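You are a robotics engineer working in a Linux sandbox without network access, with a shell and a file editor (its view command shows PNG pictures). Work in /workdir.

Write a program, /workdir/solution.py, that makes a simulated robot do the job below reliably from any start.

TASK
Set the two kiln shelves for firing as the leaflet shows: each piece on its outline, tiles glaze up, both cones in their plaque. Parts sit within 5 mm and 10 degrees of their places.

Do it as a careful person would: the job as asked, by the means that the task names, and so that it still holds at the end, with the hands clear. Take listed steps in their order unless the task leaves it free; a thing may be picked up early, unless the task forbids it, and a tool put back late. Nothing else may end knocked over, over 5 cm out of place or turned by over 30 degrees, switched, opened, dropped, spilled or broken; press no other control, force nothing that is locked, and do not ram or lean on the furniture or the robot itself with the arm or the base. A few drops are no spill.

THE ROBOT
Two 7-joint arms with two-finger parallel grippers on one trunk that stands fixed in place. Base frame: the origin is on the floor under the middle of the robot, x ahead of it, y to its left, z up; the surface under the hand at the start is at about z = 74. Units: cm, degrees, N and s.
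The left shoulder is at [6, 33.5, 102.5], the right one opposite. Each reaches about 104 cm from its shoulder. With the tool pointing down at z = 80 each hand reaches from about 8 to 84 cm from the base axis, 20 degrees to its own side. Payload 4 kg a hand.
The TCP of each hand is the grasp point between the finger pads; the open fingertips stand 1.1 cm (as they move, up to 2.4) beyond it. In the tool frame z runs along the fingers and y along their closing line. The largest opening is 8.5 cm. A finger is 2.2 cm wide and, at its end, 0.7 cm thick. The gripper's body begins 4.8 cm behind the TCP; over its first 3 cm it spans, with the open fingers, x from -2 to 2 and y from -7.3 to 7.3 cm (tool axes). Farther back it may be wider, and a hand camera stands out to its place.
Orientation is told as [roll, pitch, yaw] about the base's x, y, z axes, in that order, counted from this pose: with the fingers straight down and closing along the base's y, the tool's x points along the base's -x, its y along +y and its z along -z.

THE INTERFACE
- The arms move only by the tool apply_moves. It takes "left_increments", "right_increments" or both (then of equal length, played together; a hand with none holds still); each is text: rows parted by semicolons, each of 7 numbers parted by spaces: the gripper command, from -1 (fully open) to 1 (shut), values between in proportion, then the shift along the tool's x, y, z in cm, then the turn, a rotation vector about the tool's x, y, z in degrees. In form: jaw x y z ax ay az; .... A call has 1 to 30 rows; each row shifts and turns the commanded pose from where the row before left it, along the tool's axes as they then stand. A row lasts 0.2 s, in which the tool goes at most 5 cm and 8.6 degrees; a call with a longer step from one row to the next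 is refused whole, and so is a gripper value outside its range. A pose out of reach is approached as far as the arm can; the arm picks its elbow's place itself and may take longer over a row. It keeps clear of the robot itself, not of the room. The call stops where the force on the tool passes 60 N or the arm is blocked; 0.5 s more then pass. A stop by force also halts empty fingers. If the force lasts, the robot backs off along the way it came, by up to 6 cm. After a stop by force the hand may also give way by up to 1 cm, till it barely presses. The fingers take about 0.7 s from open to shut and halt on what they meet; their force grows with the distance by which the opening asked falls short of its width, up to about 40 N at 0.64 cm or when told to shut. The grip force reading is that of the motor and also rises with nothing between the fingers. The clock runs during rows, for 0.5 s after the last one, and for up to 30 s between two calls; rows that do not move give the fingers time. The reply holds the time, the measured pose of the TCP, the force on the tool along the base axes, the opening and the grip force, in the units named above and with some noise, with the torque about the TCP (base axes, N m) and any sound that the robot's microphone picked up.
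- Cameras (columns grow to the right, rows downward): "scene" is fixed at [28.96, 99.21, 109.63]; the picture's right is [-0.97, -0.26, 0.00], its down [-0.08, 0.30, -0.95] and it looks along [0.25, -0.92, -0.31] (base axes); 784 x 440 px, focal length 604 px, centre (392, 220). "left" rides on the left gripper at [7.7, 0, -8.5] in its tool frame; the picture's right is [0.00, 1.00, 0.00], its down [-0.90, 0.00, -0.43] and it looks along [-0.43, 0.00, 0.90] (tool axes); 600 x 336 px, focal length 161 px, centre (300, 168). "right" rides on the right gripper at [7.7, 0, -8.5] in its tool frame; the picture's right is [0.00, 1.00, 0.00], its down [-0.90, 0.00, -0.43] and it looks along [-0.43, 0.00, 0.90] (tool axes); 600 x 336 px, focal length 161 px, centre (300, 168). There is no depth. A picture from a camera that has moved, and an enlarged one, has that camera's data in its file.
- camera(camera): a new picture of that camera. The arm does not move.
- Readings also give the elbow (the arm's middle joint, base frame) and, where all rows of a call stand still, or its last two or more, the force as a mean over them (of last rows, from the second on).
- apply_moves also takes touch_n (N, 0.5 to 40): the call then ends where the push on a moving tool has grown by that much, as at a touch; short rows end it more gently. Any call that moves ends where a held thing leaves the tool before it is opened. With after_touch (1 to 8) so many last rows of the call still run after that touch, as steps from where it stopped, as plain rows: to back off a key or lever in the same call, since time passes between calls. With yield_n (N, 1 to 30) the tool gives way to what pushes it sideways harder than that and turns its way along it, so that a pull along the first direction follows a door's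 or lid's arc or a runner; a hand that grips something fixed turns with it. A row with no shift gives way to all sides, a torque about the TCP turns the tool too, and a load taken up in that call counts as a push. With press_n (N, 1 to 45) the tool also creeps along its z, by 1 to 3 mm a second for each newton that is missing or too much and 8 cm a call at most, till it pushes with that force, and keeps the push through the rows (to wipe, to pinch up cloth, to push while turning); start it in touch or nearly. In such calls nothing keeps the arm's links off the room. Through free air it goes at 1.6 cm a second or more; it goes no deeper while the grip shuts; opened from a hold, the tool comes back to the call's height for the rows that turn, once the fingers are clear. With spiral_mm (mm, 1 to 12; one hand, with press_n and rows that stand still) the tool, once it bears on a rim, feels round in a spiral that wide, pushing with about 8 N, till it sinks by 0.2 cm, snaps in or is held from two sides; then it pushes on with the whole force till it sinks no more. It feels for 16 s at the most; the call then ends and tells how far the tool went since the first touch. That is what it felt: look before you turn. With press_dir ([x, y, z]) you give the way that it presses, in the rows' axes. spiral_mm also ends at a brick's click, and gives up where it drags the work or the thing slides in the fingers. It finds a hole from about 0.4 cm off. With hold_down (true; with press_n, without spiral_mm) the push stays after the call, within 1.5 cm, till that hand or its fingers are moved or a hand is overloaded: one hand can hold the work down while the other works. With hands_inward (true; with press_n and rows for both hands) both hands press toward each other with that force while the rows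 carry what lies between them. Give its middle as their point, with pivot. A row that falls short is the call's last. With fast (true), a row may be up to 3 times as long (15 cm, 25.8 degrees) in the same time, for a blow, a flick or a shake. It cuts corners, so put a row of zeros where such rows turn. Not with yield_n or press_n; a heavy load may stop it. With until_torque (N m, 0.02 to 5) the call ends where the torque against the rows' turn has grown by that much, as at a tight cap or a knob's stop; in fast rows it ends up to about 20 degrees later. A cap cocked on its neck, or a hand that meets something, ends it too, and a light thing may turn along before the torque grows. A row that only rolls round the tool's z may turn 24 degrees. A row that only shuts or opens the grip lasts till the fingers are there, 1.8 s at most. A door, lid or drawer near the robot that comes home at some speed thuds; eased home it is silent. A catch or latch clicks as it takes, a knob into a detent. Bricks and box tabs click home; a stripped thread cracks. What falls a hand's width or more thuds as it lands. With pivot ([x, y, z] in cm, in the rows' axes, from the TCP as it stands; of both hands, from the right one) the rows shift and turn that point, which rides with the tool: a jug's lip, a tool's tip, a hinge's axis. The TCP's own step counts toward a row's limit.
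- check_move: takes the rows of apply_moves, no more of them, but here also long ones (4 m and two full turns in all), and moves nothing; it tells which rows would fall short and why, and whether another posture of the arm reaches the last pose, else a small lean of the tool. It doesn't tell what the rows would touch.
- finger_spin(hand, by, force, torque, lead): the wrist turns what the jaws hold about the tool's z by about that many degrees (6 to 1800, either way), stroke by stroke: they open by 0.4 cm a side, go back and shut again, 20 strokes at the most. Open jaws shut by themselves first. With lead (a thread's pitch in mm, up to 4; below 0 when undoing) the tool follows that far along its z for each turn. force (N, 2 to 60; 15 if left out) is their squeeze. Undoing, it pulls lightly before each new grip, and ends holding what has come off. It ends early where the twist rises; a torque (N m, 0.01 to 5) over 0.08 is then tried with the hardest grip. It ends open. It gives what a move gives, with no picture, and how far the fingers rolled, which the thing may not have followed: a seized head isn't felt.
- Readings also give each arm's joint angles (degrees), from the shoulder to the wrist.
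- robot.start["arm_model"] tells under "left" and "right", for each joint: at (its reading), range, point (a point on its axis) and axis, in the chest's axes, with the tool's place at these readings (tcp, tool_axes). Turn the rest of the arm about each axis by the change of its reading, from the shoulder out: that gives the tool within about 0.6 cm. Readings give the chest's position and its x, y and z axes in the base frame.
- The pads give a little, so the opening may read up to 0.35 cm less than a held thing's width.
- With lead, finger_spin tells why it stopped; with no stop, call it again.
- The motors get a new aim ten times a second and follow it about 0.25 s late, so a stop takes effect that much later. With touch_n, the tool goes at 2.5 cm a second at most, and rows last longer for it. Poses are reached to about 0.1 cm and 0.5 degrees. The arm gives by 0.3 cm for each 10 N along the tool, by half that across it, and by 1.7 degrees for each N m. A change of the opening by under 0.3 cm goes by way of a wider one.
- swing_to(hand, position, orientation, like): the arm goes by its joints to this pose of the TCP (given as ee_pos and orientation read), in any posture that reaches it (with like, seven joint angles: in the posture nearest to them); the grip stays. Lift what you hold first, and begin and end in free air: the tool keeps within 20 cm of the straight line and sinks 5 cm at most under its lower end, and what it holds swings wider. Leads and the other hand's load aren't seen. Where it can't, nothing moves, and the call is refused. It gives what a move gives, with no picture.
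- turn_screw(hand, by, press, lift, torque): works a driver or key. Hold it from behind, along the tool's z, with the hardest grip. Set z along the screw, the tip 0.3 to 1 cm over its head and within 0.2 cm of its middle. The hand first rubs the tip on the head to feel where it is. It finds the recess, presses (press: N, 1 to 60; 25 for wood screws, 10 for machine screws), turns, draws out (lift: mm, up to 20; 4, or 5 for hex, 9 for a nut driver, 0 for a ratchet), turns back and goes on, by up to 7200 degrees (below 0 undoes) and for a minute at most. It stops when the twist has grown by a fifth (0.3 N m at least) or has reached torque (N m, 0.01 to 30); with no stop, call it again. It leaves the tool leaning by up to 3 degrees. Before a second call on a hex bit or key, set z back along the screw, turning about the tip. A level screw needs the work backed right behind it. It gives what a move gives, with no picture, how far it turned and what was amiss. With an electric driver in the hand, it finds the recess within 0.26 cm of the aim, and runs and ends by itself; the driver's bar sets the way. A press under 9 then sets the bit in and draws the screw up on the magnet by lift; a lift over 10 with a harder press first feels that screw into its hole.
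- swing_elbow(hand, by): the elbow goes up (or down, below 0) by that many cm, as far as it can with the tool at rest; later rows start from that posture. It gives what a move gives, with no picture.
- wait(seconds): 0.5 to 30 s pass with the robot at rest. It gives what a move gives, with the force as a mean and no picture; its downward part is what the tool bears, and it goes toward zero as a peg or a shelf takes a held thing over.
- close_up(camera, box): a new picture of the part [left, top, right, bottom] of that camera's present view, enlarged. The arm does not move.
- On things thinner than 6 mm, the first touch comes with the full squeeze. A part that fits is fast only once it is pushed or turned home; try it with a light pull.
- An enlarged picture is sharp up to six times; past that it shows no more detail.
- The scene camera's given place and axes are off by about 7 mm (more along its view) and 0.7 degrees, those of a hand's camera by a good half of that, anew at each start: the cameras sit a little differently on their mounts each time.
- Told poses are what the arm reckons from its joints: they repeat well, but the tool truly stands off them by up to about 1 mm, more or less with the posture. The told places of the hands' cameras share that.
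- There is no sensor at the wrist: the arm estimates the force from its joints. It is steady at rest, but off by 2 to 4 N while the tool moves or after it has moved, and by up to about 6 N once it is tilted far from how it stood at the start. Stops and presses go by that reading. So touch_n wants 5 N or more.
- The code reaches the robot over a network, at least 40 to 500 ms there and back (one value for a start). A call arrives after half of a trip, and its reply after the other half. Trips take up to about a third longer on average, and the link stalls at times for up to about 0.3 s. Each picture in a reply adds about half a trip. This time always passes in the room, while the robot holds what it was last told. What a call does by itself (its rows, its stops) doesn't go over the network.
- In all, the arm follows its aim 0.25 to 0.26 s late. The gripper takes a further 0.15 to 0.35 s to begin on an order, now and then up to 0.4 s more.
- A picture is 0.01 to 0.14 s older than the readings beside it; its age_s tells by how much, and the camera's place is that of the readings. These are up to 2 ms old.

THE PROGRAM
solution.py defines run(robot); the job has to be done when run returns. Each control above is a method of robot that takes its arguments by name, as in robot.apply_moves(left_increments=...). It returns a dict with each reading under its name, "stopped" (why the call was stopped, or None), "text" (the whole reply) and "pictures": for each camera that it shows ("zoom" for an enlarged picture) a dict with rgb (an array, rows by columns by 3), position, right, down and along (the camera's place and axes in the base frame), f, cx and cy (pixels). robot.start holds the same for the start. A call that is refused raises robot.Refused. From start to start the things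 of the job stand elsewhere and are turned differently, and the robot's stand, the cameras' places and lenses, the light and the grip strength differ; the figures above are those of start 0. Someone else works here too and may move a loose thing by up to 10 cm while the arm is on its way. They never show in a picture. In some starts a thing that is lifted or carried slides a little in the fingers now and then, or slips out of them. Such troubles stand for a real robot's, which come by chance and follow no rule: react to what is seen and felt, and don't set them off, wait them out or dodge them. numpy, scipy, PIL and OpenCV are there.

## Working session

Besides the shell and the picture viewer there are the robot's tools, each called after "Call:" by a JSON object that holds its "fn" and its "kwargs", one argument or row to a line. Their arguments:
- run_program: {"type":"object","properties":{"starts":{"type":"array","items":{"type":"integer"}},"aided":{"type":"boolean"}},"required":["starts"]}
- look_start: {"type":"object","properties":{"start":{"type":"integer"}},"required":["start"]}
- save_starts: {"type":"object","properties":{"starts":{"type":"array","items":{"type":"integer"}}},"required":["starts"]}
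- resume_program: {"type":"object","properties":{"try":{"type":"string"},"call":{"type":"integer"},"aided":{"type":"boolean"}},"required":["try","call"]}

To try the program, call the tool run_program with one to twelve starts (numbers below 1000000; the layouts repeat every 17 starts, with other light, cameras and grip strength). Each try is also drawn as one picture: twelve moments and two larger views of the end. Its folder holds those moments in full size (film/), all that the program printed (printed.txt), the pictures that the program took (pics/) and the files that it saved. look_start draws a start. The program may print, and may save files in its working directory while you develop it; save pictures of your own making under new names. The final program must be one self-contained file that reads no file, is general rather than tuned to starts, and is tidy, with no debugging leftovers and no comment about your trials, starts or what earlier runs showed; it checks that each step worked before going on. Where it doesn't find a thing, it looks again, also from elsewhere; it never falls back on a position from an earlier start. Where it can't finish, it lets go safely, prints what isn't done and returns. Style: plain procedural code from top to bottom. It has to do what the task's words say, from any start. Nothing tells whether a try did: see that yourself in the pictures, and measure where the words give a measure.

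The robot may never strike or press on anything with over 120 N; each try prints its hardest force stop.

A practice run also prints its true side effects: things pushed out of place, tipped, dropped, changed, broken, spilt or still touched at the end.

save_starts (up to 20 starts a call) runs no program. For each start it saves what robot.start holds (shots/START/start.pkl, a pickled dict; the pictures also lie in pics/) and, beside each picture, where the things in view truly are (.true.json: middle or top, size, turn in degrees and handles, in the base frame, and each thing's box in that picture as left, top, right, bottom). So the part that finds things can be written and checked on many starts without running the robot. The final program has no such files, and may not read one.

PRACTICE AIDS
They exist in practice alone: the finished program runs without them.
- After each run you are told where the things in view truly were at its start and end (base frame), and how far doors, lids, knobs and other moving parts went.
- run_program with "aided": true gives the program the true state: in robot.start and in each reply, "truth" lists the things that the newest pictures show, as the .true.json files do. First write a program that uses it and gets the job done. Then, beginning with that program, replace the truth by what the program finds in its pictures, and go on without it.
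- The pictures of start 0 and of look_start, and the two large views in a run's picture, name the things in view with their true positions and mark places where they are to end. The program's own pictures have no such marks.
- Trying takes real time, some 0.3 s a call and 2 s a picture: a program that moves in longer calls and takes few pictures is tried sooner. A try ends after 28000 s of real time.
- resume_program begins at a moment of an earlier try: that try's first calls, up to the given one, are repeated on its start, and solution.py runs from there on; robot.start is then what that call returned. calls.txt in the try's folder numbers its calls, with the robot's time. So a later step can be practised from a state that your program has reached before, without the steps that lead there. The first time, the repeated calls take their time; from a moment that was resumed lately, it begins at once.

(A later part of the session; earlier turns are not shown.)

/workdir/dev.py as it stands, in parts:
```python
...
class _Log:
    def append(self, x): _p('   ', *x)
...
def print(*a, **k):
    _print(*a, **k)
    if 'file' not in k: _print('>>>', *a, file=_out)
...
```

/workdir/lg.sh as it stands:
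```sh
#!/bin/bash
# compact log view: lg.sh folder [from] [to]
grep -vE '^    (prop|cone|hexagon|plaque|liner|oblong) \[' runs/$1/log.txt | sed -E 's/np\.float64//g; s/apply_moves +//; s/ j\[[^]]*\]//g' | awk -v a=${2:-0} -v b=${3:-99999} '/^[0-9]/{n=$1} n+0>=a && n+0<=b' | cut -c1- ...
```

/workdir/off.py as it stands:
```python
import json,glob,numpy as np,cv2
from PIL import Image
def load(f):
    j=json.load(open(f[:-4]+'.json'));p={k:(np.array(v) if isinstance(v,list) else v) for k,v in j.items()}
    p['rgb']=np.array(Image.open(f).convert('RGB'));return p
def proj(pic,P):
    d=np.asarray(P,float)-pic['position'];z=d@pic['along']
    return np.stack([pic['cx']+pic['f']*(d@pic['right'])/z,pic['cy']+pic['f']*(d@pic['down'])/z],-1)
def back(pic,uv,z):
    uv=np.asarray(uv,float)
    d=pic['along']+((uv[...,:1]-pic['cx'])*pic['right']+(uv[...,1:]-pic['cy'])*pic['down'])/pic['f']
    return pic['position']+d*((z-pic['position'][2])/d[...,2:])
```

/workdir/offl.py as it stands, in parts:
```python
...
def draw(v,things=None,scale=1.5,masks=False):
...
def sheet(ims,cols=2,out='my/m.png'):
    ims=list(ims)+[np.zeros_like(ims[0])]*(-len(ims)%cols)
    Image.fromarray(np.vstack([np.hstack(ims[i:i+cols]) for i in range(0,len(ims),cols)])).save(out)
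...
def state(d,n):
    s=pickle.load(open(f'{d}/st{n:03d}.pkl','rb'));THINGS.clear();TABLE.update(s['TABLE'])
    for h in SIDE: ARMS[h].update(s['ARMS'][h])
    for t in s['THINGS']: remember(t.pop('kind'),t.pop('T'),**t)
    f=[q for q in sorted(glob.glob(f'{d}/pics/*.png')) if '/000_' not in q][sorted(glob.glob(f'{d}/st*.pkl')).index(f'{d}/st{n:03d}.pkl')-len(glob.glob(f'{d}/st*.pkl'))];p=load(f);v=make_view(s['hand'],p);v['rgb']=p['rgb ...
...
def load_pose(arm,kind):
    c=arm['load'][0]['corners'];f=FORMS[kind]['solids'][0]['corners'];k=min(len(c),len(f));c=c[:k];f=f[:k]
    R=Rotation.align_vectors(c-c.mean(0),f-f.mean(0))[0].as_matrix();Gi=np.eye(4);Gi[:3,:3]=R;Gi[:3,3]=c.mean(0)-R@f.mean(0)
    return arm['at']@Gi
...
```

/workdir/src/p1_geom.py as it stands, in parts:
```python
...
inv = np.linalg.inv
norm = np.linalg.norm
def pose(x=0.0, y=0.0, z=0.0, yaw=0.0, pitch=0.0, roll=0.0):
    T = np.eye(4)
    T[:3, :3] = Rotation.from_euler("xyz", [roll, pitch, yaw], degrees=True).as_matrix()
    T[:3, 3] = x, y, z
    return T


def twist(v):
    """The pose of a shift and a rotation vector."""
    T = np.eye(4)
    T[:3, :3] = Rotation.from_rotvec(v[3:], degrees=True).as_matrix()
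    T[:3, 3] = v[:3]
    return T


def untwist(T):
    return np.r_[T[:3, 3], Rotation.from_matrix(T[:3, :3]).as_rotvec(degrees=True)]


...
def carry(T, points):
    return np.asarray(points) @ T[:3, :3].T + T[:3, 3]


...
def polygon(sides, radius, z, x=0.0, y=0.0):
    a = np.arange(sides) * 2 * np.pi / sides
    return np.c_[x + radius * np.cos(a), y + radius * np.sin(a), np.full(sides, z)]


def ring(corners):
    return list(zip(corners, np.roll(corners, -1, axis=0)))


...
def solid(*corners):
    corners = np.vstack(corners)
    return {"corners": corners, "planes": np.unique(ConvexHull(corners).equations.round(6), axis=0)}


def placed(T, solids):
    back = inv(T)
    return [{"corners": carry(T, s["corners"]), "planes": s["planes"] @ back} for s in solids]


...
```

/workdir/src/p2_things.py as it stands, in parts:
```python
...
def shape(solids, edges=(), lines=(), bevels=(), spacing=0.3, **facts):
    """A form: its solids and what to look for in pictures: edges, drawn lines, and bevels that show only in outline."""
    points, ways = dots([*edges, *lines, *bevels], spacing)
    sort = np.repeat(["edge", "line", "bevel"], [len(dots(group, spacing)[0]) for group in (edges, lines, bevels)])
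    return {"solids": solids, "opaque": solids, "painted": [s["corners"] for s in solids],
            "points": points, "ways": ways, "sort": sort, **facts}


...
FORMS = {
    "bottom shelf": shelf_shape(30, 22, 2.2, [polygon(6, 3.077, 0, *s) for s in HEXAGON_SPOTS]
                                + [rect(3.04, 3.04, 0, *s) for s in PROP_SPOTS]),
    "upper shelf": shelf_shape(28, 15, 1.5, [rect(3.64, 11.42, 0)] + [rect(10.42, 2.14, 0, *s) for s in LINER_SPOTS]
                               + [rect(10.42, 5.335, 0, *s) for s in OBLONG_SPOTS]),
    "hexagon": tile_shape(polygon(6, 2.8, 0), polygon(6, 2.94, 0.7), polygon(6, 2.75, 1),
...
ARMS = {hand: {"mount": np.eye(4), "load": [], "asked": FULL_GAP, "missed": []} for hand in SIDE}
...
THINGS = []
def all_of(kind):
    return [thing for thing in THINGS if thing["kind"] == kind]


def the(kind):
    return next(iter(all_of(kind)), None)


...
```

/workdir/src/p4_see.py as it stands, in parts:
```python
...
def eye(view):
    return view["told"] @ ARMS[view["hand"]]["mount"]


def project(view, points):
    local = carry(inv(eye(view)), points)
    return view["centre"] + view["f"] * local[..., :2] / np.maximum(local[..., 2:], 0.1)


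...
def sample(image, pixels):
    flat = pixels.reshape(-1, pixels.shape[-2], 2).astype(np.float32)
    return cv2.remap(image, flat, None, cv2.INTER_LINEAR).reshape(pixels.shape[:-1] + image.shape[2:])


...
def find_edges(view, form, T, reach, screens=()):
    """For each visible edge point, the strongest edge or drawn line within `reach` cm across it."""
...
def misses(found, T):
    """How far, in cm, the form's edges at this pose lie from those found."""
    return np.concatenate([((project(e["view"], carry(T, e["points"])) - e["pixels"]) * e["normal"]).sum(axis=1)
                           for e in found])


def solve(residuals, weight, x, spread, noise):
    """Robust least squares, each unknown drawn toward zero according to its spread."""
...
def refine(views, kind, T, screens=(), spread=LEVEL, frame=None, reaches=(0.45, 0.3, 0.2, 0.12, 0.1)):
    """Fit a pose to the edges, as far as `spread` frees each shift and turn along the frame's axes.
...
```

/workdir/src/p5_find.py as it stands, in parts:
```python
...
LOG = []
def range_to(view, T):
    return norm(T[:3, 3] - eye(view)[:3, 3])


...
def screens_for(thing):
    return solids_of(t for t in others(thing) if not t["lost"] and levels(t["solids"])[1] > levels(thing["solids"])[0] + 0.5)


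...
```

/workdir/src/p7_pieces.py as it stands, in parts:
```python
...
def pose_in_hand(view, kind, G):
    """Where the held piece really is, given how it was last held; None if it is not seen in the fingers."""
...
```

```bash
cd /workdir && cat > t8.py <<'E'
from offl import *
v=state('runs/016_start1',45);arm=ARMS['right']
T0=load_pose(arm,'hexagon')
a=draw(v,[{'kind':'hexagon','T':T0}],1.5)
T=pose_in_hand(v,'hexagon',inv(T0)@arm['at']);print(LOG)
b=draw(v,[{'kind':'hexagon','T':T}],1.5)
print(v['rgb'].shape,v['f'])
sheet([draw(v,[],1.5),a,b],1)
E
python3 t8.py
```

```text
[('in hand hexagon', array([-0.45, -0.02,  0.42, -1.52,  0.92, -0.88]), np.float64(1.0))]
(336, 600, 3) 536.5
```

View /workdir/my/m.png

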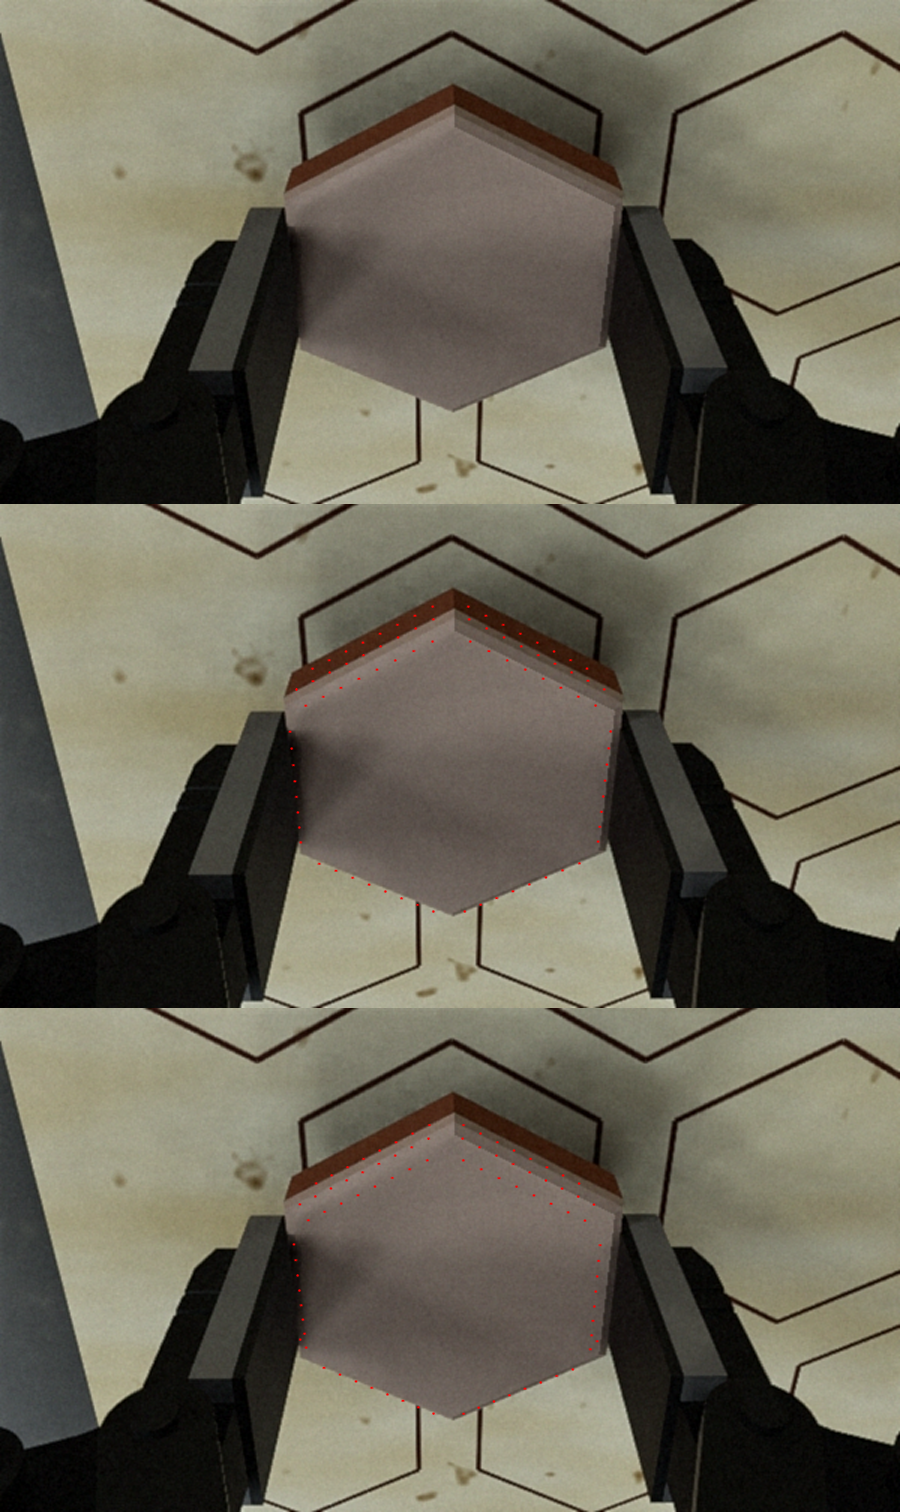

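```bash
cd /workdir && cat > t8.py <<'E'
from offl import *
import os
def multi(d,hand,ns,kind='bottom shelf'):
    vs=[]
    for n in ns:
        v=state(d,n)
        if v['hand']!=hand: continue
        v['scr']=screens_for(the(kind))+placed(ARMS[hand]['at'],ARMS[hand]['load']);v['f0']=v['f'];vs.append(v)
    return vs
def fit(vs,kind,T0,m0,ff=0):
    arm=ARMS[vs[0]['hand']];x=np.r_[m0,0,0,0,0,0.]
    def ap(y):
        arm['mount']=twist(y[:6])
        for v in vs: v['f']=v['f0']*(1+y[10]/100)
        return T0@pose(*y[6:10])
    for reach in (.3,.2,.12,.1,.1):
        found=[e for e in (find_edges(v,FORMS[kind],ap(x),reach,v['scr']) for v in vs) if e]
        w=np.concatenate([e['weight'] for e in found])
        x=solve(lambda y:misses(found,ap(y)),w,x,[5]*6+[5,5,1,5,ff],reach/2)
    r=misses(found,ap(x));print(len(vs),x.round(2),ap(x)[:3,3].round(2),np.median(abs(r[w>.5])).round(4))
    return x
d='runs/016_start1'
alln=sorted(int(f[-7:-4]) for f in glob.glob(d+'/st???.pkl'))
v=state(d,45);T0=the('bottom shelf')['T'];m0=untwist(ARMS['right']['mount']);print(m0.round(2),T0[:3,3])
for ns in ([31,33,35,37],[31,33,35,37,46,49,54,57,63],[n for n in alln if 30<n<200]):
    vs=multi(d,'right',ns);THINGS.clear()
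    fit(vs,'bottom shelf',T0,m0);fit(vs,'bottom shelf',T0,m0,5)
E
python3 t8.py; python3 - <<'E'
import json,glob
for s in (1,3,12,0):
  for f in glob.glob(f'/workdir/shots/{s}/pics/*right.true.json'):
    j=json.load(open(f))
    for t in (j if isinstance(j,list) else j.get('things',j)):
        if 'shelf' in str(t): print(s,t)
E
```

```text
[-0.22 -0.34 -0.35 -0.51  0.44 -0.04] [ 53.89791804 -11.04234598  73.97249269]
4 [-0.23 -0.35 -0.35 -0.52  0.46 -0.08  0.   -0.   -0.    0.05  0.  ] [ 53.9  -11.04  73.97] 0.0115
4 [-0.23 -0.39 -0.44 -0.59  0.43  0.07  0.   -0.   -0.07 -0.12  0.61] [ 53.9  -11.04  73.9 ] 0.0107
9 [-0.16 -0.37 -0.3  -0.54  0.32  0.01 -0.    0.   -0.09 -0.07  0.  ] [ 53.89 -11.04  73.89] 0.0146
9 [-0.15 -0.4  -0.33 -0.58  0.27  0.07  0.    0.   -0.12 -0.15  0.33] [ 53.9  -11.04  73.85] 0.0153
76 [-0.15 -0.3  -0.43 -0.5   0.27  0.05  0.    0.01  0.04 -0.15  0.  ] [ 53.89 -11.04  74.01] 0.0197
76 [-0.16 -0.29 -0.43 -0.49  0.28  0.05  0.    0.01  0.05 -0.14 -0.07] [ 53.89 -11.04  74.02] 0.0197
1 {'name': 'bottom shelf', 'centre': [53.7, -11.0, 75.1], 'size': [30.0, 22.0, 2.2], 'yaw': 54.0, 'tilt': 0, 'foot_top_z': [74.0, 76.2], 'box': [293, 75, 443, 209]}
1 {'name': 'upper shelf', 'centre': [51.6, 22.1, 78.2], 'size': [28.0, 15.0, 1.5], 'yaw': -65.0, 'tilt': 0, 'foot_top_z': [77.5, 79.0], 'box': [447, 91, 600, 200]}
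1 {'name': 'shelf prop', 'centre': [76.0, -8.5, 76.5], 'size': [2.8, 2.8, 5.1], 'yaw': 1.0, 'tilt': 0, 'foot_top_z': [74.0, 79.1]}
1 {'name': 'shelf prop', 'centre': [85.3, -26.7, 76.5], 'size': [2.8, 2.8, 5.1], 'yaw': 66.0, 'tilt': 0, 'foot_top_z': [74.0, 79.1], 'box': [298, 237, 310, 258]}
1 {'name': 'shelf prop', 'centre': [69.7, 14.5, 76.5], 'size': [2.8, 2.8, 5.1], 'yaw': -109.0, 'tilt': 0, 'foot_top_z': [74.0, 79.1], 'box': [433, 200, 461, 220]}
1 {'name': 'shelf prop', 'centre': [70.9, 22.6, 76.5], 'size': [2.8, 2.8, 5.1], 'yaw': 120.0, 'tilt': 0, 'foot_top_z': [74.0, 79.1], 'box': [460, 203, 487, 224]}
3 {'name': 'bottom shelf', 'centre': [43.2, -9.3, 75.1], 'size': [30.0, 22.0, 2.2], 'yaw': 52.0, 'tilt': 0, 'foot_top_z': [74.0, 76.2], 'box': [278, 0, 456, 175]}
3 {'name': 'upper shelf', 'centre': [52.8, 20.9, 78.2], 'size': [28.0, 15.0, 1.5], 'yaw': -89.0, 'tilt': 0, 'foot_top_z': [77.5, 79.0], 'box': [423, 108, 594, 178]}
3 {'name': 'shelf prop', 'centre': [67.1, 3.1, 76.5], 'size': [2.8, 2.8, 5.1], 'yaw': 19.0, 'tilt': 0, 'foot_top_z': [74.0, 79.1], 'box': [388, 185, 409, 206]}
3 {'name': 'shelf prop', 'centre': [65.3, -15.0, 76.5], 'size': [2.8, 2.8, 5.1], 'yaw': -31.0, 'tilt': 0, 'foot_top_z': [74.0, 79.1], 'box': [323, 179, 341, 201]}
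3 {'name': 'shelf prop', 'centre': [65.4, 21.9, 76.5], 'size': [2.8, 2.8, 5.1], 'yaw': -83.0, 'tilt': 0, 'foot_top_z': [74.0, 79.1], 'box': [456, 180, 488, 199]}
3 {'name': 'shelf prop', 'centre': [65.0, -8.1, 76.5], 'size': [2.8, 2.8, 5.1], 'yaw': -106.0, 'tilt': 0, 'foot_top_z': [74.0, 79.1], 'box': [349, 178, 369, 199]}
12 {'name': 'bottom shelf', 'centre': [50.6, -25.4, 75.1], 'size': [30.0, 22.0, 2.2], 'yaw': 30.0, 'tilt': 0, 'foot_top_z': [74.0, 76.2], 'box': [277, 27, 420, 200]}
12 {'name': 'upper shelf', 'centre': [51.1, 12.6, 78.2], 'size': [28.0, 15.0, 1.5], 'yaw': -90.0, 'tilt': 0, 'foot_top_z': [77.5, 79.0], 'box': [453, 98, 600, 170]}
12 {'name': 'shelf prop', 'centre': [89.8, -31.4, 76.5], 'size': [2.8, 2.8, 5.1], 'yaw': -85.0, 'tilt': 0, 'foot_top_z': [74.0, 79.1], 'box': [315, 243, 325, 263]}
12 {'name': 'shelf prop', 'centre': [62.1, 18.7, 76.5], 'size': [2.8, 2.8, 5.1], 'yaw': 145.0, 'tilt': 0, 'foot_top_z': [74.0, 79.1], 'box': [504, 170, 545, 189]}
12 {'name': 'shelf prop', 'centre': [72.4, -12.5, 76.5], 'size': [2.8, 2.8, 5.1], 'yaw': 6.0, 'tilt': 0, 'foot_top_z': [74.0, 79.1], 'box': [381, 201, 401, 221]}
12 {'name': 'shelf prop', 'centre': [63.6, -1.1, 76.5], 'size': [2.8, 2.8, 5.1], 'yaw': 13.0, 'tilt': 0, 'foot_top_z': [74.0, 79.1], 'box': [430, 173, 458, 194]}
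0 {'name': 'bottom shelf', 'centre': [58.0, -14.5, 75.1], 'size': [30.0, 22.0, 2.2], 'yaw': -89.0, 'tilt': 0, 'foot_top_z': [74.0, 76.2], 'box': [283, 122, 415, 204]}
0 {'name': 'upper shelf', 'centre': [49.9, 23.0, 78.2], 'size': [28.0, 15.0, 1.5], 'yaw': -67.0, 'tilt': 0, 'foot_top_z': [77.5, 79.0], 'box': [448, 78, 600, 188]}
0 {'name': 'shelf prop', 'centre': [68.7, -37.6, 76.5], 'size': [2.8, 2.8, 5.1], 'yaw': 119.0, 'tilt': 0, 'foot_top_z': [74.0, 79.1], 'box': [250, 193, 267, 214]}
0 {'name': 'shelf prop', 'centre': [75.1, -0.7, 76.5], 'size': [2.8, 2.8, 5.1], 'yaw': -137.0, 'tilt': 0, 'foot_top_z': [74.0, 79.1]}
0 {'name': 'shelf prop', 'centre': [74.5, -17.0, 76.5], 'size': [2.8, 2.8, 5.1], 'yaw': -29.0, 'tilt': 0, 'foot_top_z': [74.0, 79.1], 'box': [322, 209, 337, 229]}
0 {'name': 'shelf prop', 'centre': [70.5, 6.8, 76.5], 'size': [2.8, 2.8, 5.1], 'yaw': -159.0, 'tilt': 0, 'foot_top_z': [74.0, 79.1], 'box': [403, 198, 424, 219]}
```

```bash
cd /workdir && python3 - <<'E'
import json,glob,collections
S=collections.defaultdict(lambda:collections.defaultdict(set))
for s in range(17):
  for f in glob.glob(f'/workdir/shots/{s}/pics/*.true.json'):
    j=json.load(open(f))
    for t in (j if isinstance(j,list) else j.get('things',j)):
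        if 'size' in t: S[t['name']][tuple(t['size'])+tuple(t.get('foot_top_z',()))].add(s)
for k,v in S.items(): print(k,{a:sorted(b) for a,b in v.items()})
E
cat > t8.py <<'E'
from offl import *
ims=[]
for d,ns in (('runs/016_start1',[45,62,79]),('runs/016_start3',None),('runs/016_start12',None),('runs/013_start0',None)):
    if ns is None:
        L=open(d+'/log.txt').read().split('\n');ns=[int(a.split()[0]) for a,b in zip(L,L[1:]) if 'in hand hexagon' in b][:1]
    for n in ns:
        v=state(d,n);arm=ARMS[v['hand']];T0=load_pose(arm,'hexagon')
        ims.append(draw(v,[{'kind':'hexagon','T':T0}],1.4));print(d,n,v['hand'],untwist(arm['mount']).round(2),v['f'],arm['gap'])
sheet(ims,2)
E
python3 t8.py
```

```text
bottom shelf {(30.0, 22.0, 2.2, 74.0, 76.2): [0, 1, 2, 3, 4, 5, 6, 7, 8, 9, 10, 11, 12, 13, 14, 15, 16]}
upper shelf {(28.0, 15.0, 1.5, 77.5, 79.0): [0, 1, 2, 3, 4, 5, 6, 7, 8, 9, 10, 11, 12, 13, 14, 15, 16]}
small hexagon {(5.9, 5.1, 1.0, 74.0, 75.1): [0, 1, 2, 3, 4, 5, 6, 7, 8, 9, 10, 11, 12, 13, 14, 15, 16], (5.9, 5.1, 1.0, 74.0, 75.0): [0, 1, 2, 3, 4, 5, 6, 7, 8, 9, 10, 11, 12, 13, 14, 15, 16]}
shelf prop {(2.8, 2.8, 5.1, 74.0, 79.1): [0, 1, 2, 3, 4, 5, 6, 7, 8, 9, 10, 11, 12, 13, 14, 15, 16]}
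small oblong {(10.2, 5.1, 1.0, 74.0, 75.0): [0, 1, 2, 3, 4, 5, 6, 7, 8, 9, 10, 11, 12, 13, 14, 15, 16]}
short liner {(10.2, 1.9, 1.0, 74.0, 75.0): [0, 1, 2, 3, 4, 5, 6, 7, 8, 9, 10, 11, 12, 13, 14, 15, 16]}
runs/016_start1 45 right [-0.22 -0.34 -0.35 -0.51  0.44 -0.04] 536.5 5.12
runs/016_start1 62 right [-0.22 -0.34 -0.35 -0.51  0.44 -0.04] 536.5 5.12
runs/016_start1 79 right [-0.22 -0.34 -0.35 -0.51  0.44 -0.04] 536.5 5.12
runs/016_start3 44 right [-0.04  0.36  0.67  0.28  0.06  0.32] 536.5 5.12
runs/016_start12 43 right [ 0.18 -0.37  0.23 -0.03 -0.07  0.54] 536.5 5.13
runs/013_start0 43 right [-0.28 -0.08 -0.31  0.14 -0.1  -0.12] 161.3 5.08
```

View /workdir/my/m.png

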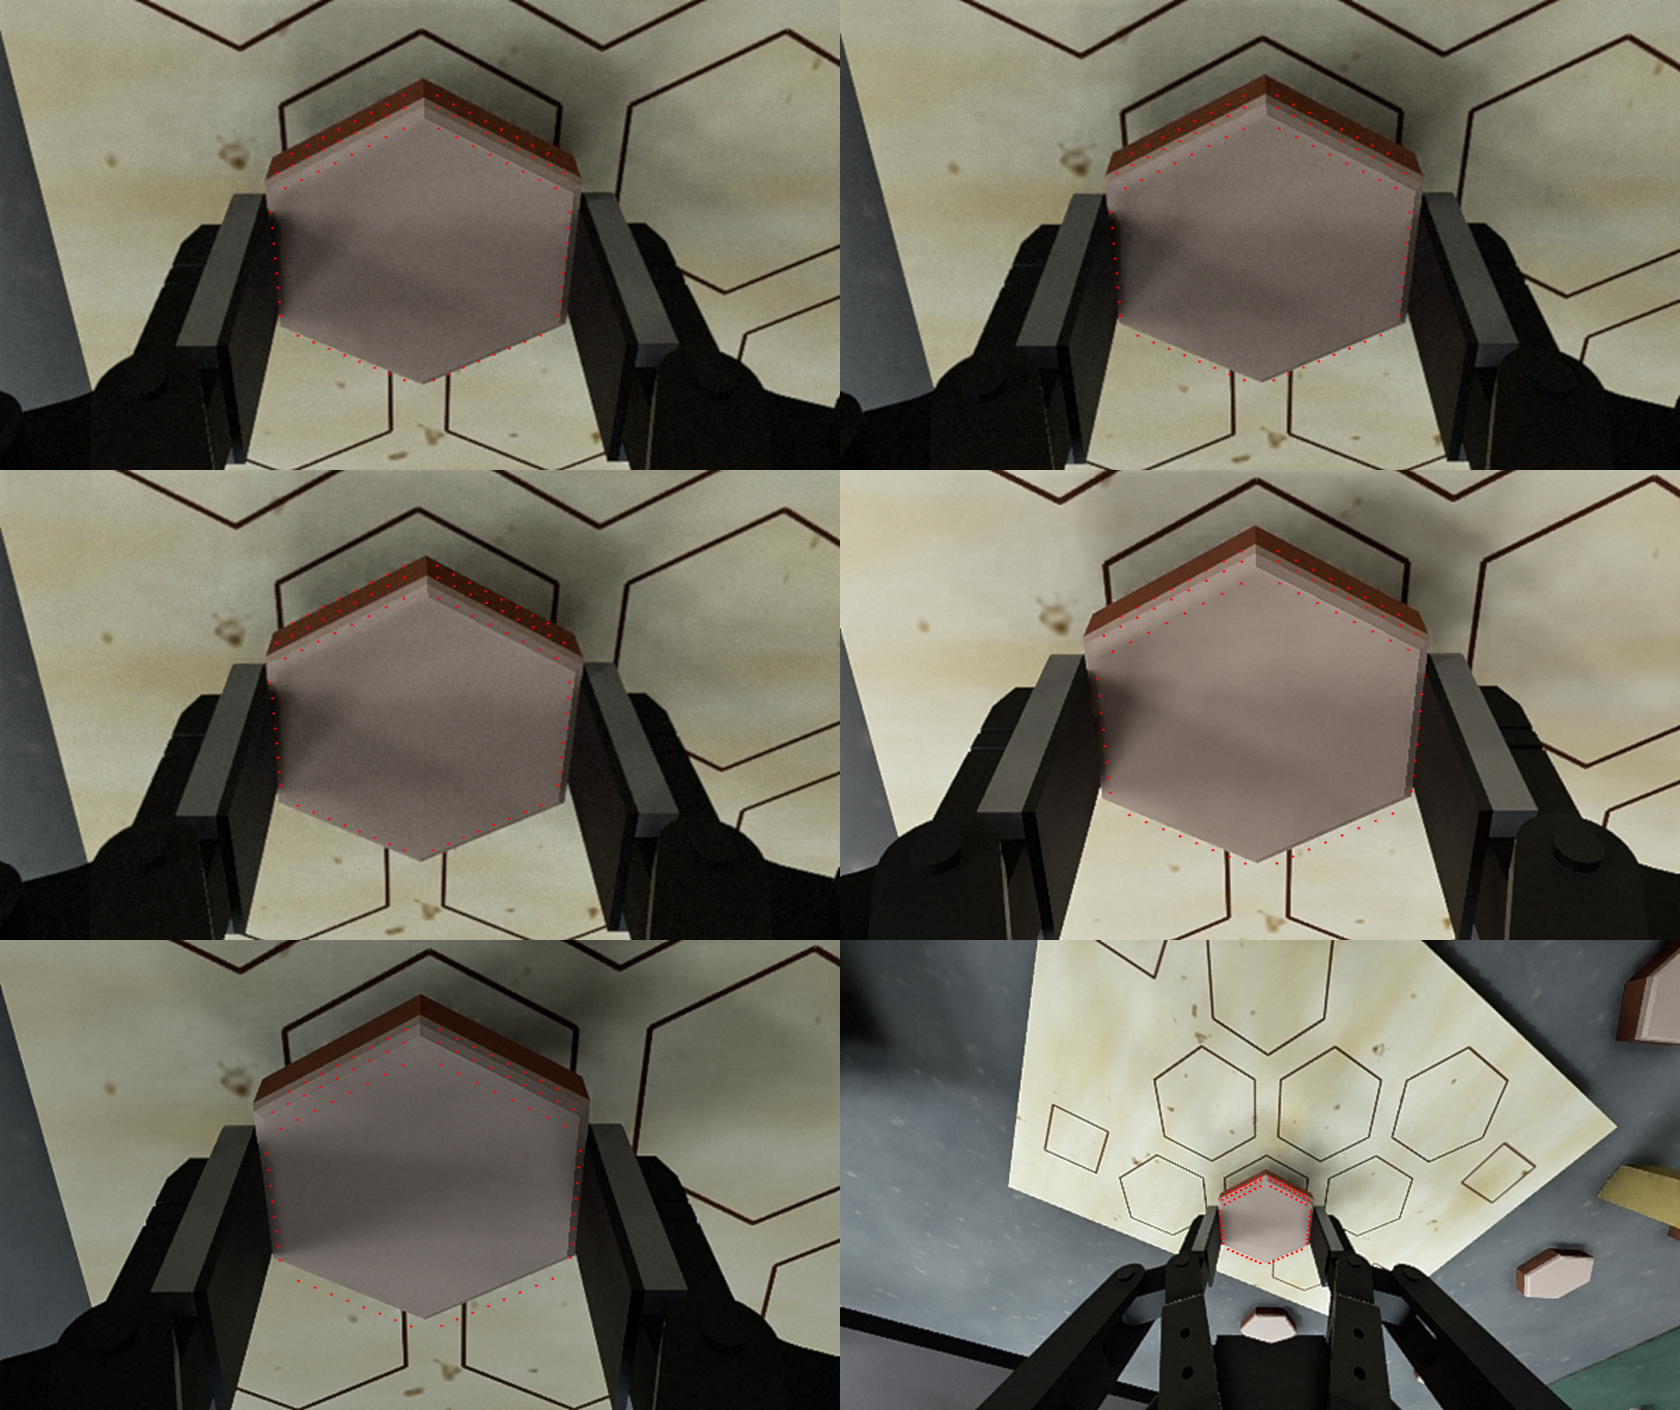

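```bash
cd /workdir && cat > t8.py <<'E'
from offl import *
def strength(v,kind,T):
    f=FORMS[kind];P=carry(T,f['points']);o=eye(v)[:3,3]
    e=find_edges(v,f,T,0.05);s=e['seen'];uv=project(v,P[s]);n=e['normal']/norm(e['normal'],axis=1,keepdims=True)
    pr=sample(v['image'],uv[:,None]+n[:,None]*np.array([-1.5,1.5])[:,None]);return np.sqrt(norm(pr[:,0]-pr[:,1],axis=1)).mean()
ims=[]
for d in ('runs/016_start1','runs/016_start3','runs/016_start12'):
    L=open(d+'/log.txt').read().split('\n');ns=[int(a.split()[0]) for a,b in zip(L,L[1:]) if 'in hand hexagon' in b][:1]
    for n in ns:
        v=state(d,n);arm=ARMS[v['hand']];T0=load_pose(arm,'hexagon');tips=arm['at']@pose(z=2)
        for sp in ((1,.3,1,0.01,0.01,3),(1,.3,1,5,10,3)):
            fits=[]
            for x,z in product(np.arange(-.6,.9,.2),(-.6,-.3,0,.3)):
                S=tips@pose(x,0,z)@inv(tips)@T0
                T,sh=refine([v],'hexagon',S,spread=sp,frame=tips,reaches=(.2,.15,.1,.08,.08))
                fits.append((strength(v,'hexagon',T),sh,T))
            st,sh,T=max(fits,key=lambda f:f[0]);print(d,n,round(st,2),round(sh,2),untwist(inv(tips)@T@inv(T0)@tips).round(2))
            ims.append(draw(v,[{'kind':'hexagon','T':T}],1.4))
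sheet(ims,2)
E
python3 t8.py; ./lg.sh 016_start12 38 56 160; ./lg.sh 016_start3 39 56 160
```

```text
runs/016_start1 45 6.99 1.0 [-0.32  0.07  0.33  0.   -0.   -0.26]
runs/016_start1 45 7.15 0.96 [ 0.5   0.04 -0.58 -0.11  5.65 -0.2 ]
runs/016_start3 44 8.19 1.0 [-0.15 -0.06  0.29  0.   -0.   -0.08]
runs/016_start3 44 8.6 0.8 [ 1.1  -0.03 -0.71 -1.45 -6.73  0.09]
runs/016_start12 43 6.13 1.0 [-0.   -0.03  0.28 -0.   -0.    0.15]
runs/016_start12 43 5.94 0.95 [ 0.69 -0.   -0.47 -0.18  4.65  0.01]
38 camera right   
    measure hexagon [ 42.98 -48.85  74.02] [0.03 0.04 0.99]
    measure hexagon [ 45.2  -58.66  74.02] [0.04 0.63 0.76]
39 close_up right   
    measure hexagon [ 42.99 -48.88  74.02] [0.03 0.03 1.  ]
  plan 0.04s hexagon 1 ('right', [43.0, -48.9, 74.0], [0.0, 0.0, 2.3, -60.0, -0.0, 0.0], 1.4, [48.9, -22.5, 76.2], (1.4), [])
40 76.4 right n6 [43.0, -48.82, 76.3] [0.1, 0.2, 170.9] gap 6.51 F[-1.7, -1.1, 2.6]  
41 78.2 right n3 [43.01, -48.83, 76.34] [-0.1, -0.1, 171.0] gap 5.13 F[-1.0, -0.5, 0.6]  
42 80.8 right n10 [48.88, -22.48, 80.39] [-0.3, 0.0, -150.8] gap 5.13 F[-1.4, -2.2, -0.6]  
43 close_up right   
    in hand hexagon [-0.25 -0.04  0.6  -0.29 -4.74  0.1 ] 1.0
44 camera right   
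    measure bottom shelf [ 50.55 -25.37  74.02] [0.04 0.04 0.99]
45 82.1 right n2 [48.97, -22.54, 80.98] [-0.1, 4.9, -150.9] gap 5.13 F[0.6, -0.9, -1.1]  
46 close_up right   
    in hand hexagon [ 0.02  0.01 -0.    0.01 -0.05  0.08] 0.88
47 camera right   
    measure bottom shelf [ 50.55 -25.4   74.02] [0.03 0.01 1.  ]
48 83.4 right n2 [48.95, -22.59, 80.36] [-0.3, 4.7, -150.5] gap 5.13 F[0.2, -1.1, 0.3]  
49 85.0 right n5 [48.98, -22.39, 79.1] [-0.3, 4.7, -150.5] gap 5.13 F[-0.6, -0.7, 1.3]  
    lowered to [ 0.02  0.12 -0.05]
50 86.6 right n3 [48.98, -22.39, 79.11] [-0.3, 4.7, -150.5] gap 5.67 F[-0.3, -0.7, 1.5]  
51 87.8 right n3 [48.97, -22.44, 85.69] [-0.3, 4.8, -150.5] gap 5.67 F[-0.5, -1.1, 1.6]  
52 camera right   
    measure hexagon [ 49.13 -22.16  76.22] [0.39 0.24 0.87]
53 close_up right   
    measure hexagon [ 49.27 -22.15  76.22] [0.15 0.1  0.93]
    measure bottom shelf [ 50.56 -25.39  74.02] [0.01 0.02 1.  ]
    seat hexagon 0 [0.48 0.37]
  plan 0.04s hexagon 1 ('right', [49.3, -22.1, 76.2], [0.0, 0.0, 2.3, -60.0, -0.0, 0.0], 1.4, [48.9, -22.5, 76.2], (0.8), [])
  plan 0.04s hexagon 1 ('right', [49.3, -22.1, 76.2], [0.0, 0.0, 2.3, -60.0, -0.0, 0.0], 1.4, [48.9, -22.5, 76.2], (0.8), [])
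54 90.2 right n5 [49.26, -22.07, 85.07] [-0.2, 0.1, -151.3] gap 6.48 F[-1.4, -1.3, 2.3]  
55 camera right   
56 close_up right   
    measure hexagon [ 49.25 -22.23  76.22] [0.08 0.06 0.95]
  plan 0.04s hexagon 1 ('right', [49.2, -22.2, 76.2], [0.0, 0.0, 2.3, -60.0, -0.0, 0.0], 1.4, [48.9, -22.5, 76.2], (0.2), [])
39 camera right   
    measure hexagon [ 56.04 -39.19  73.87] [0.12 0.41 1.  ]
    measure hexagon [ 42.39 -35.25  73.87] [0.26 0.03 0.7 ]
    measure hexagon [ 66.32 -43.33  73.87] [0.1  0.11 1.  ]
40 close_up right   
    measure hexagon [ 56.04 -39.2   73.87] [0.02 0.18 1.  ]
  plan 0.04s hexagon 1 ('right', [56.0, -39.2, 73.9], [0.0, 0.0, 2.3, 0.0, -0.0, 0.0], 1.4, [40.4, -7.2, 76.1], (1.9), [])
41 101.7 right n6 [56.16, -39.2, 76.3] [-0.1, 0.0, -177.9] gap 6.51 F[-0.2, -0.2, 1.1]  
42 103.8 right n3 [56.15, -39.19, 76.3] [-0.1, 0.0, -178.4] gap 5.12 F[-0.7, 0.0, 1.4]  
43 107.2 right n12 [40.41, -7.16, 80.14] [0.2, -0.2, -128.5] gap 5.12 F[-1.0, 0.7, 0.4]  
44 close_up right   
    in hand hexagon [-0.36 -0.05  0.67 -0.14 -9.08  0.33] 1.0
45 camera right   
    measure bottom shelf [43.02 -9.25 73.87] [0.04 0.   1.  ]
46 110.6 right n3 [40.39, -7.34, 80.87] [0.0, 8.9, -128.0] gap 5.12 F[-1.0, 0.0, -0.4]  
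47 close_up right   
    in hand hexagon [-0.   -0.   -0.   -0.   -0.01  0.12] 1.0
48 camera right   
    measure bottom shelf [43.02 -9.27 73.87] [0.02 0.02 1.  ]
49 113.6 right n2 [40.44, -7.27, 80.28] [0.0, 8.8, -128.0] gap 5.12 F[-0.5, 0.4, 0.6]  
50 115.6 right n5 [40.4, -7.29, 79.04] [-0.2, 9.2, -128.0] gap 5.12 F[-0.1, -0.2, 0.0]  
    lowered to [-0.01 -0.02 -0.04]
51 117.6 right n3 [40.41, -7.28, 79.06] [-0.2, 9.3, -128.0] gap 5.67 F[-0.3, -0.1, 1.0]  
52 119.2 right n3 [40.35, -7.27, 85.62] [-0.2, 9.3, -128.0] gap 5.67 F[-0.5, -0.4, 1.2]  
53 camera right   
    measure hexagon [40.37 -7.06 76.07] [0.13 1.26 0.83]
54 close_up right   
    measure hexagon [40.54 -7.02 76.07] [0.17 1.26 1.  ]
    measure bottom shelf [43.   -9.25 73.87] [0.02 0.01 1.  ]
    seat hexagon 0 [0.21 0.01]
  plan 0.10s hexagon 7 ('right', [42.4, -35.2, 73.9], [0.0, 0.0, 2.3, 0.0, -0.0, 0.0], 1.4, [45.6, -11.3, 76.1], (4.3), [])
  plan 0.10s hexagon 7 ('right', [42.4, -35.2, 73.9], [0.0, 0.0, 2.3, 0.0, -0.0, 0.0], 1.4, [45.6, -11.3, 76.1], (4.3), [])
55 124.8 right n11 [42.33, -35.24, 82.65] [-0.2, 0.1, -173.7] gap 6.49 F[-0.2, -1.0, 0.2]  
56 camera right   
    measure hexagon [ 49.76 -48.3   73.87] [0.21 0.97 0.76]
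    measure hexagon [ 42.35 -35.38  73.87] [0.14 0.12 1.  ]
```

View /workdir/my/m.png

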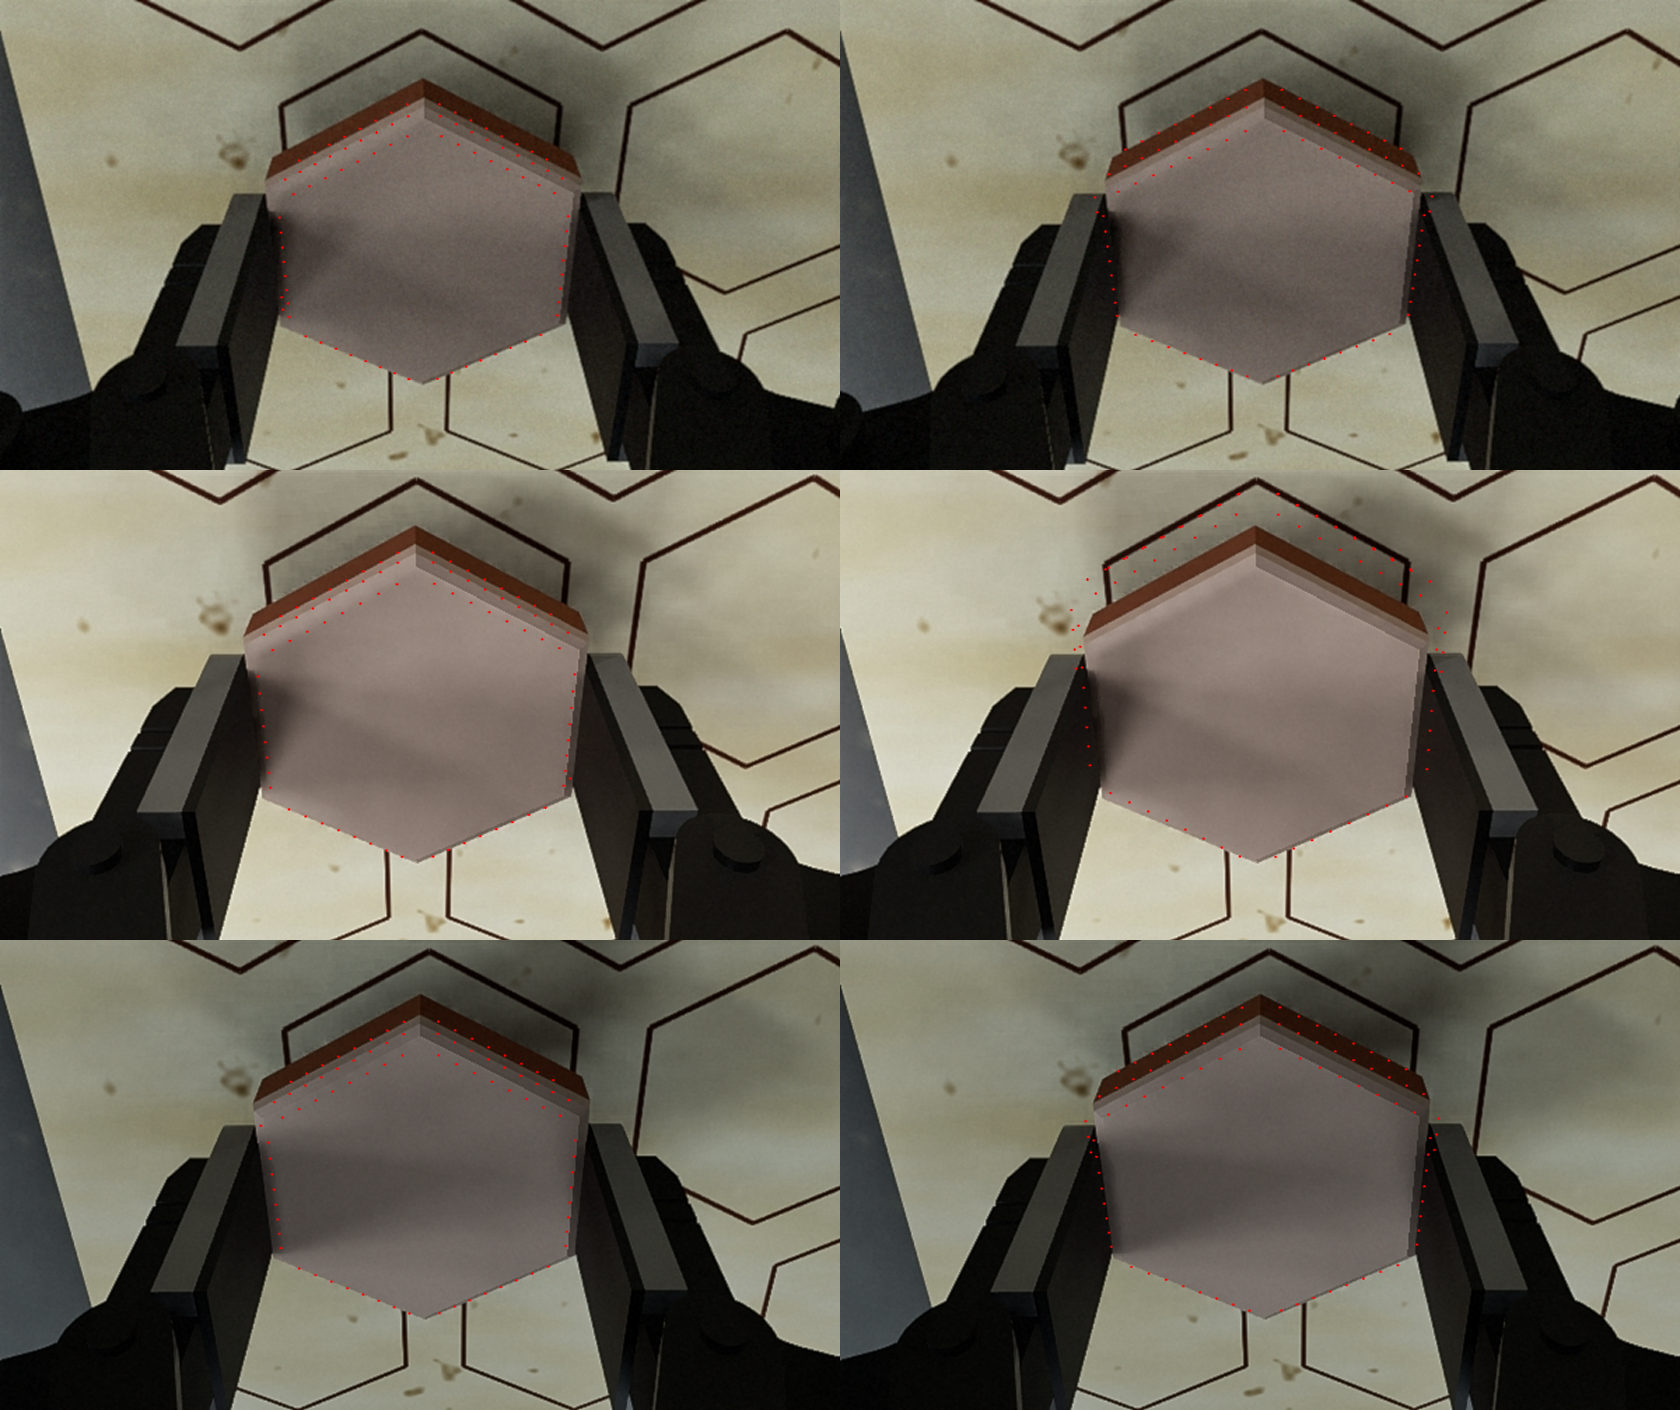

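```bash
cd /workdir && cat > t8.py <<'E'
from offl import *
def hexa(rf,r1,h1,h2,rt,h3):
    foot,rim,sh,top=polygon(6,rf,0),polygon(6,r1,h1),polygon(6,r1,h2),polygon(6,rt,h3)
    return shape([solid(foot,rim,sh,top)],ring(foot)+ring(rim)+ring(sh)+ring(top))
items=[];ims=[]
p0=(2.94,2.94,.52,.8,2.72,1.03)
FORMS['x']=hexa(*p0)
for d in ('runs/016_start1','runs/016_start3','runs/016_start12'):
    L=open(d+'/log.txt').read().split('\n');ns=[int(a.split()[0]) for a,b in zip(L,L[1:]) if 'in hand hexagon' in b][:1]
    for n in ns:
        v=state(d,n);arm=ARMS[v['hand']];T0=load_pose(arm,'hexagon');tips=arm['at']@pose(z=2)
        ims.append(draw(v,[{'kind':'x','T':T0}],1.4))
        v=state(d,n-4);h=min(all_of('hexagon'),key=lambda t:range_to(v,t['T']) if norm(t['T'][:2,3]-arm['at'][:2,3])<2 else 99)
        ims.append(draw(v,[{'kind':'x','T':h['T']}],1.4))
sheet(ims,2)
E
python3 t8.py
```

```text
(no output)
```

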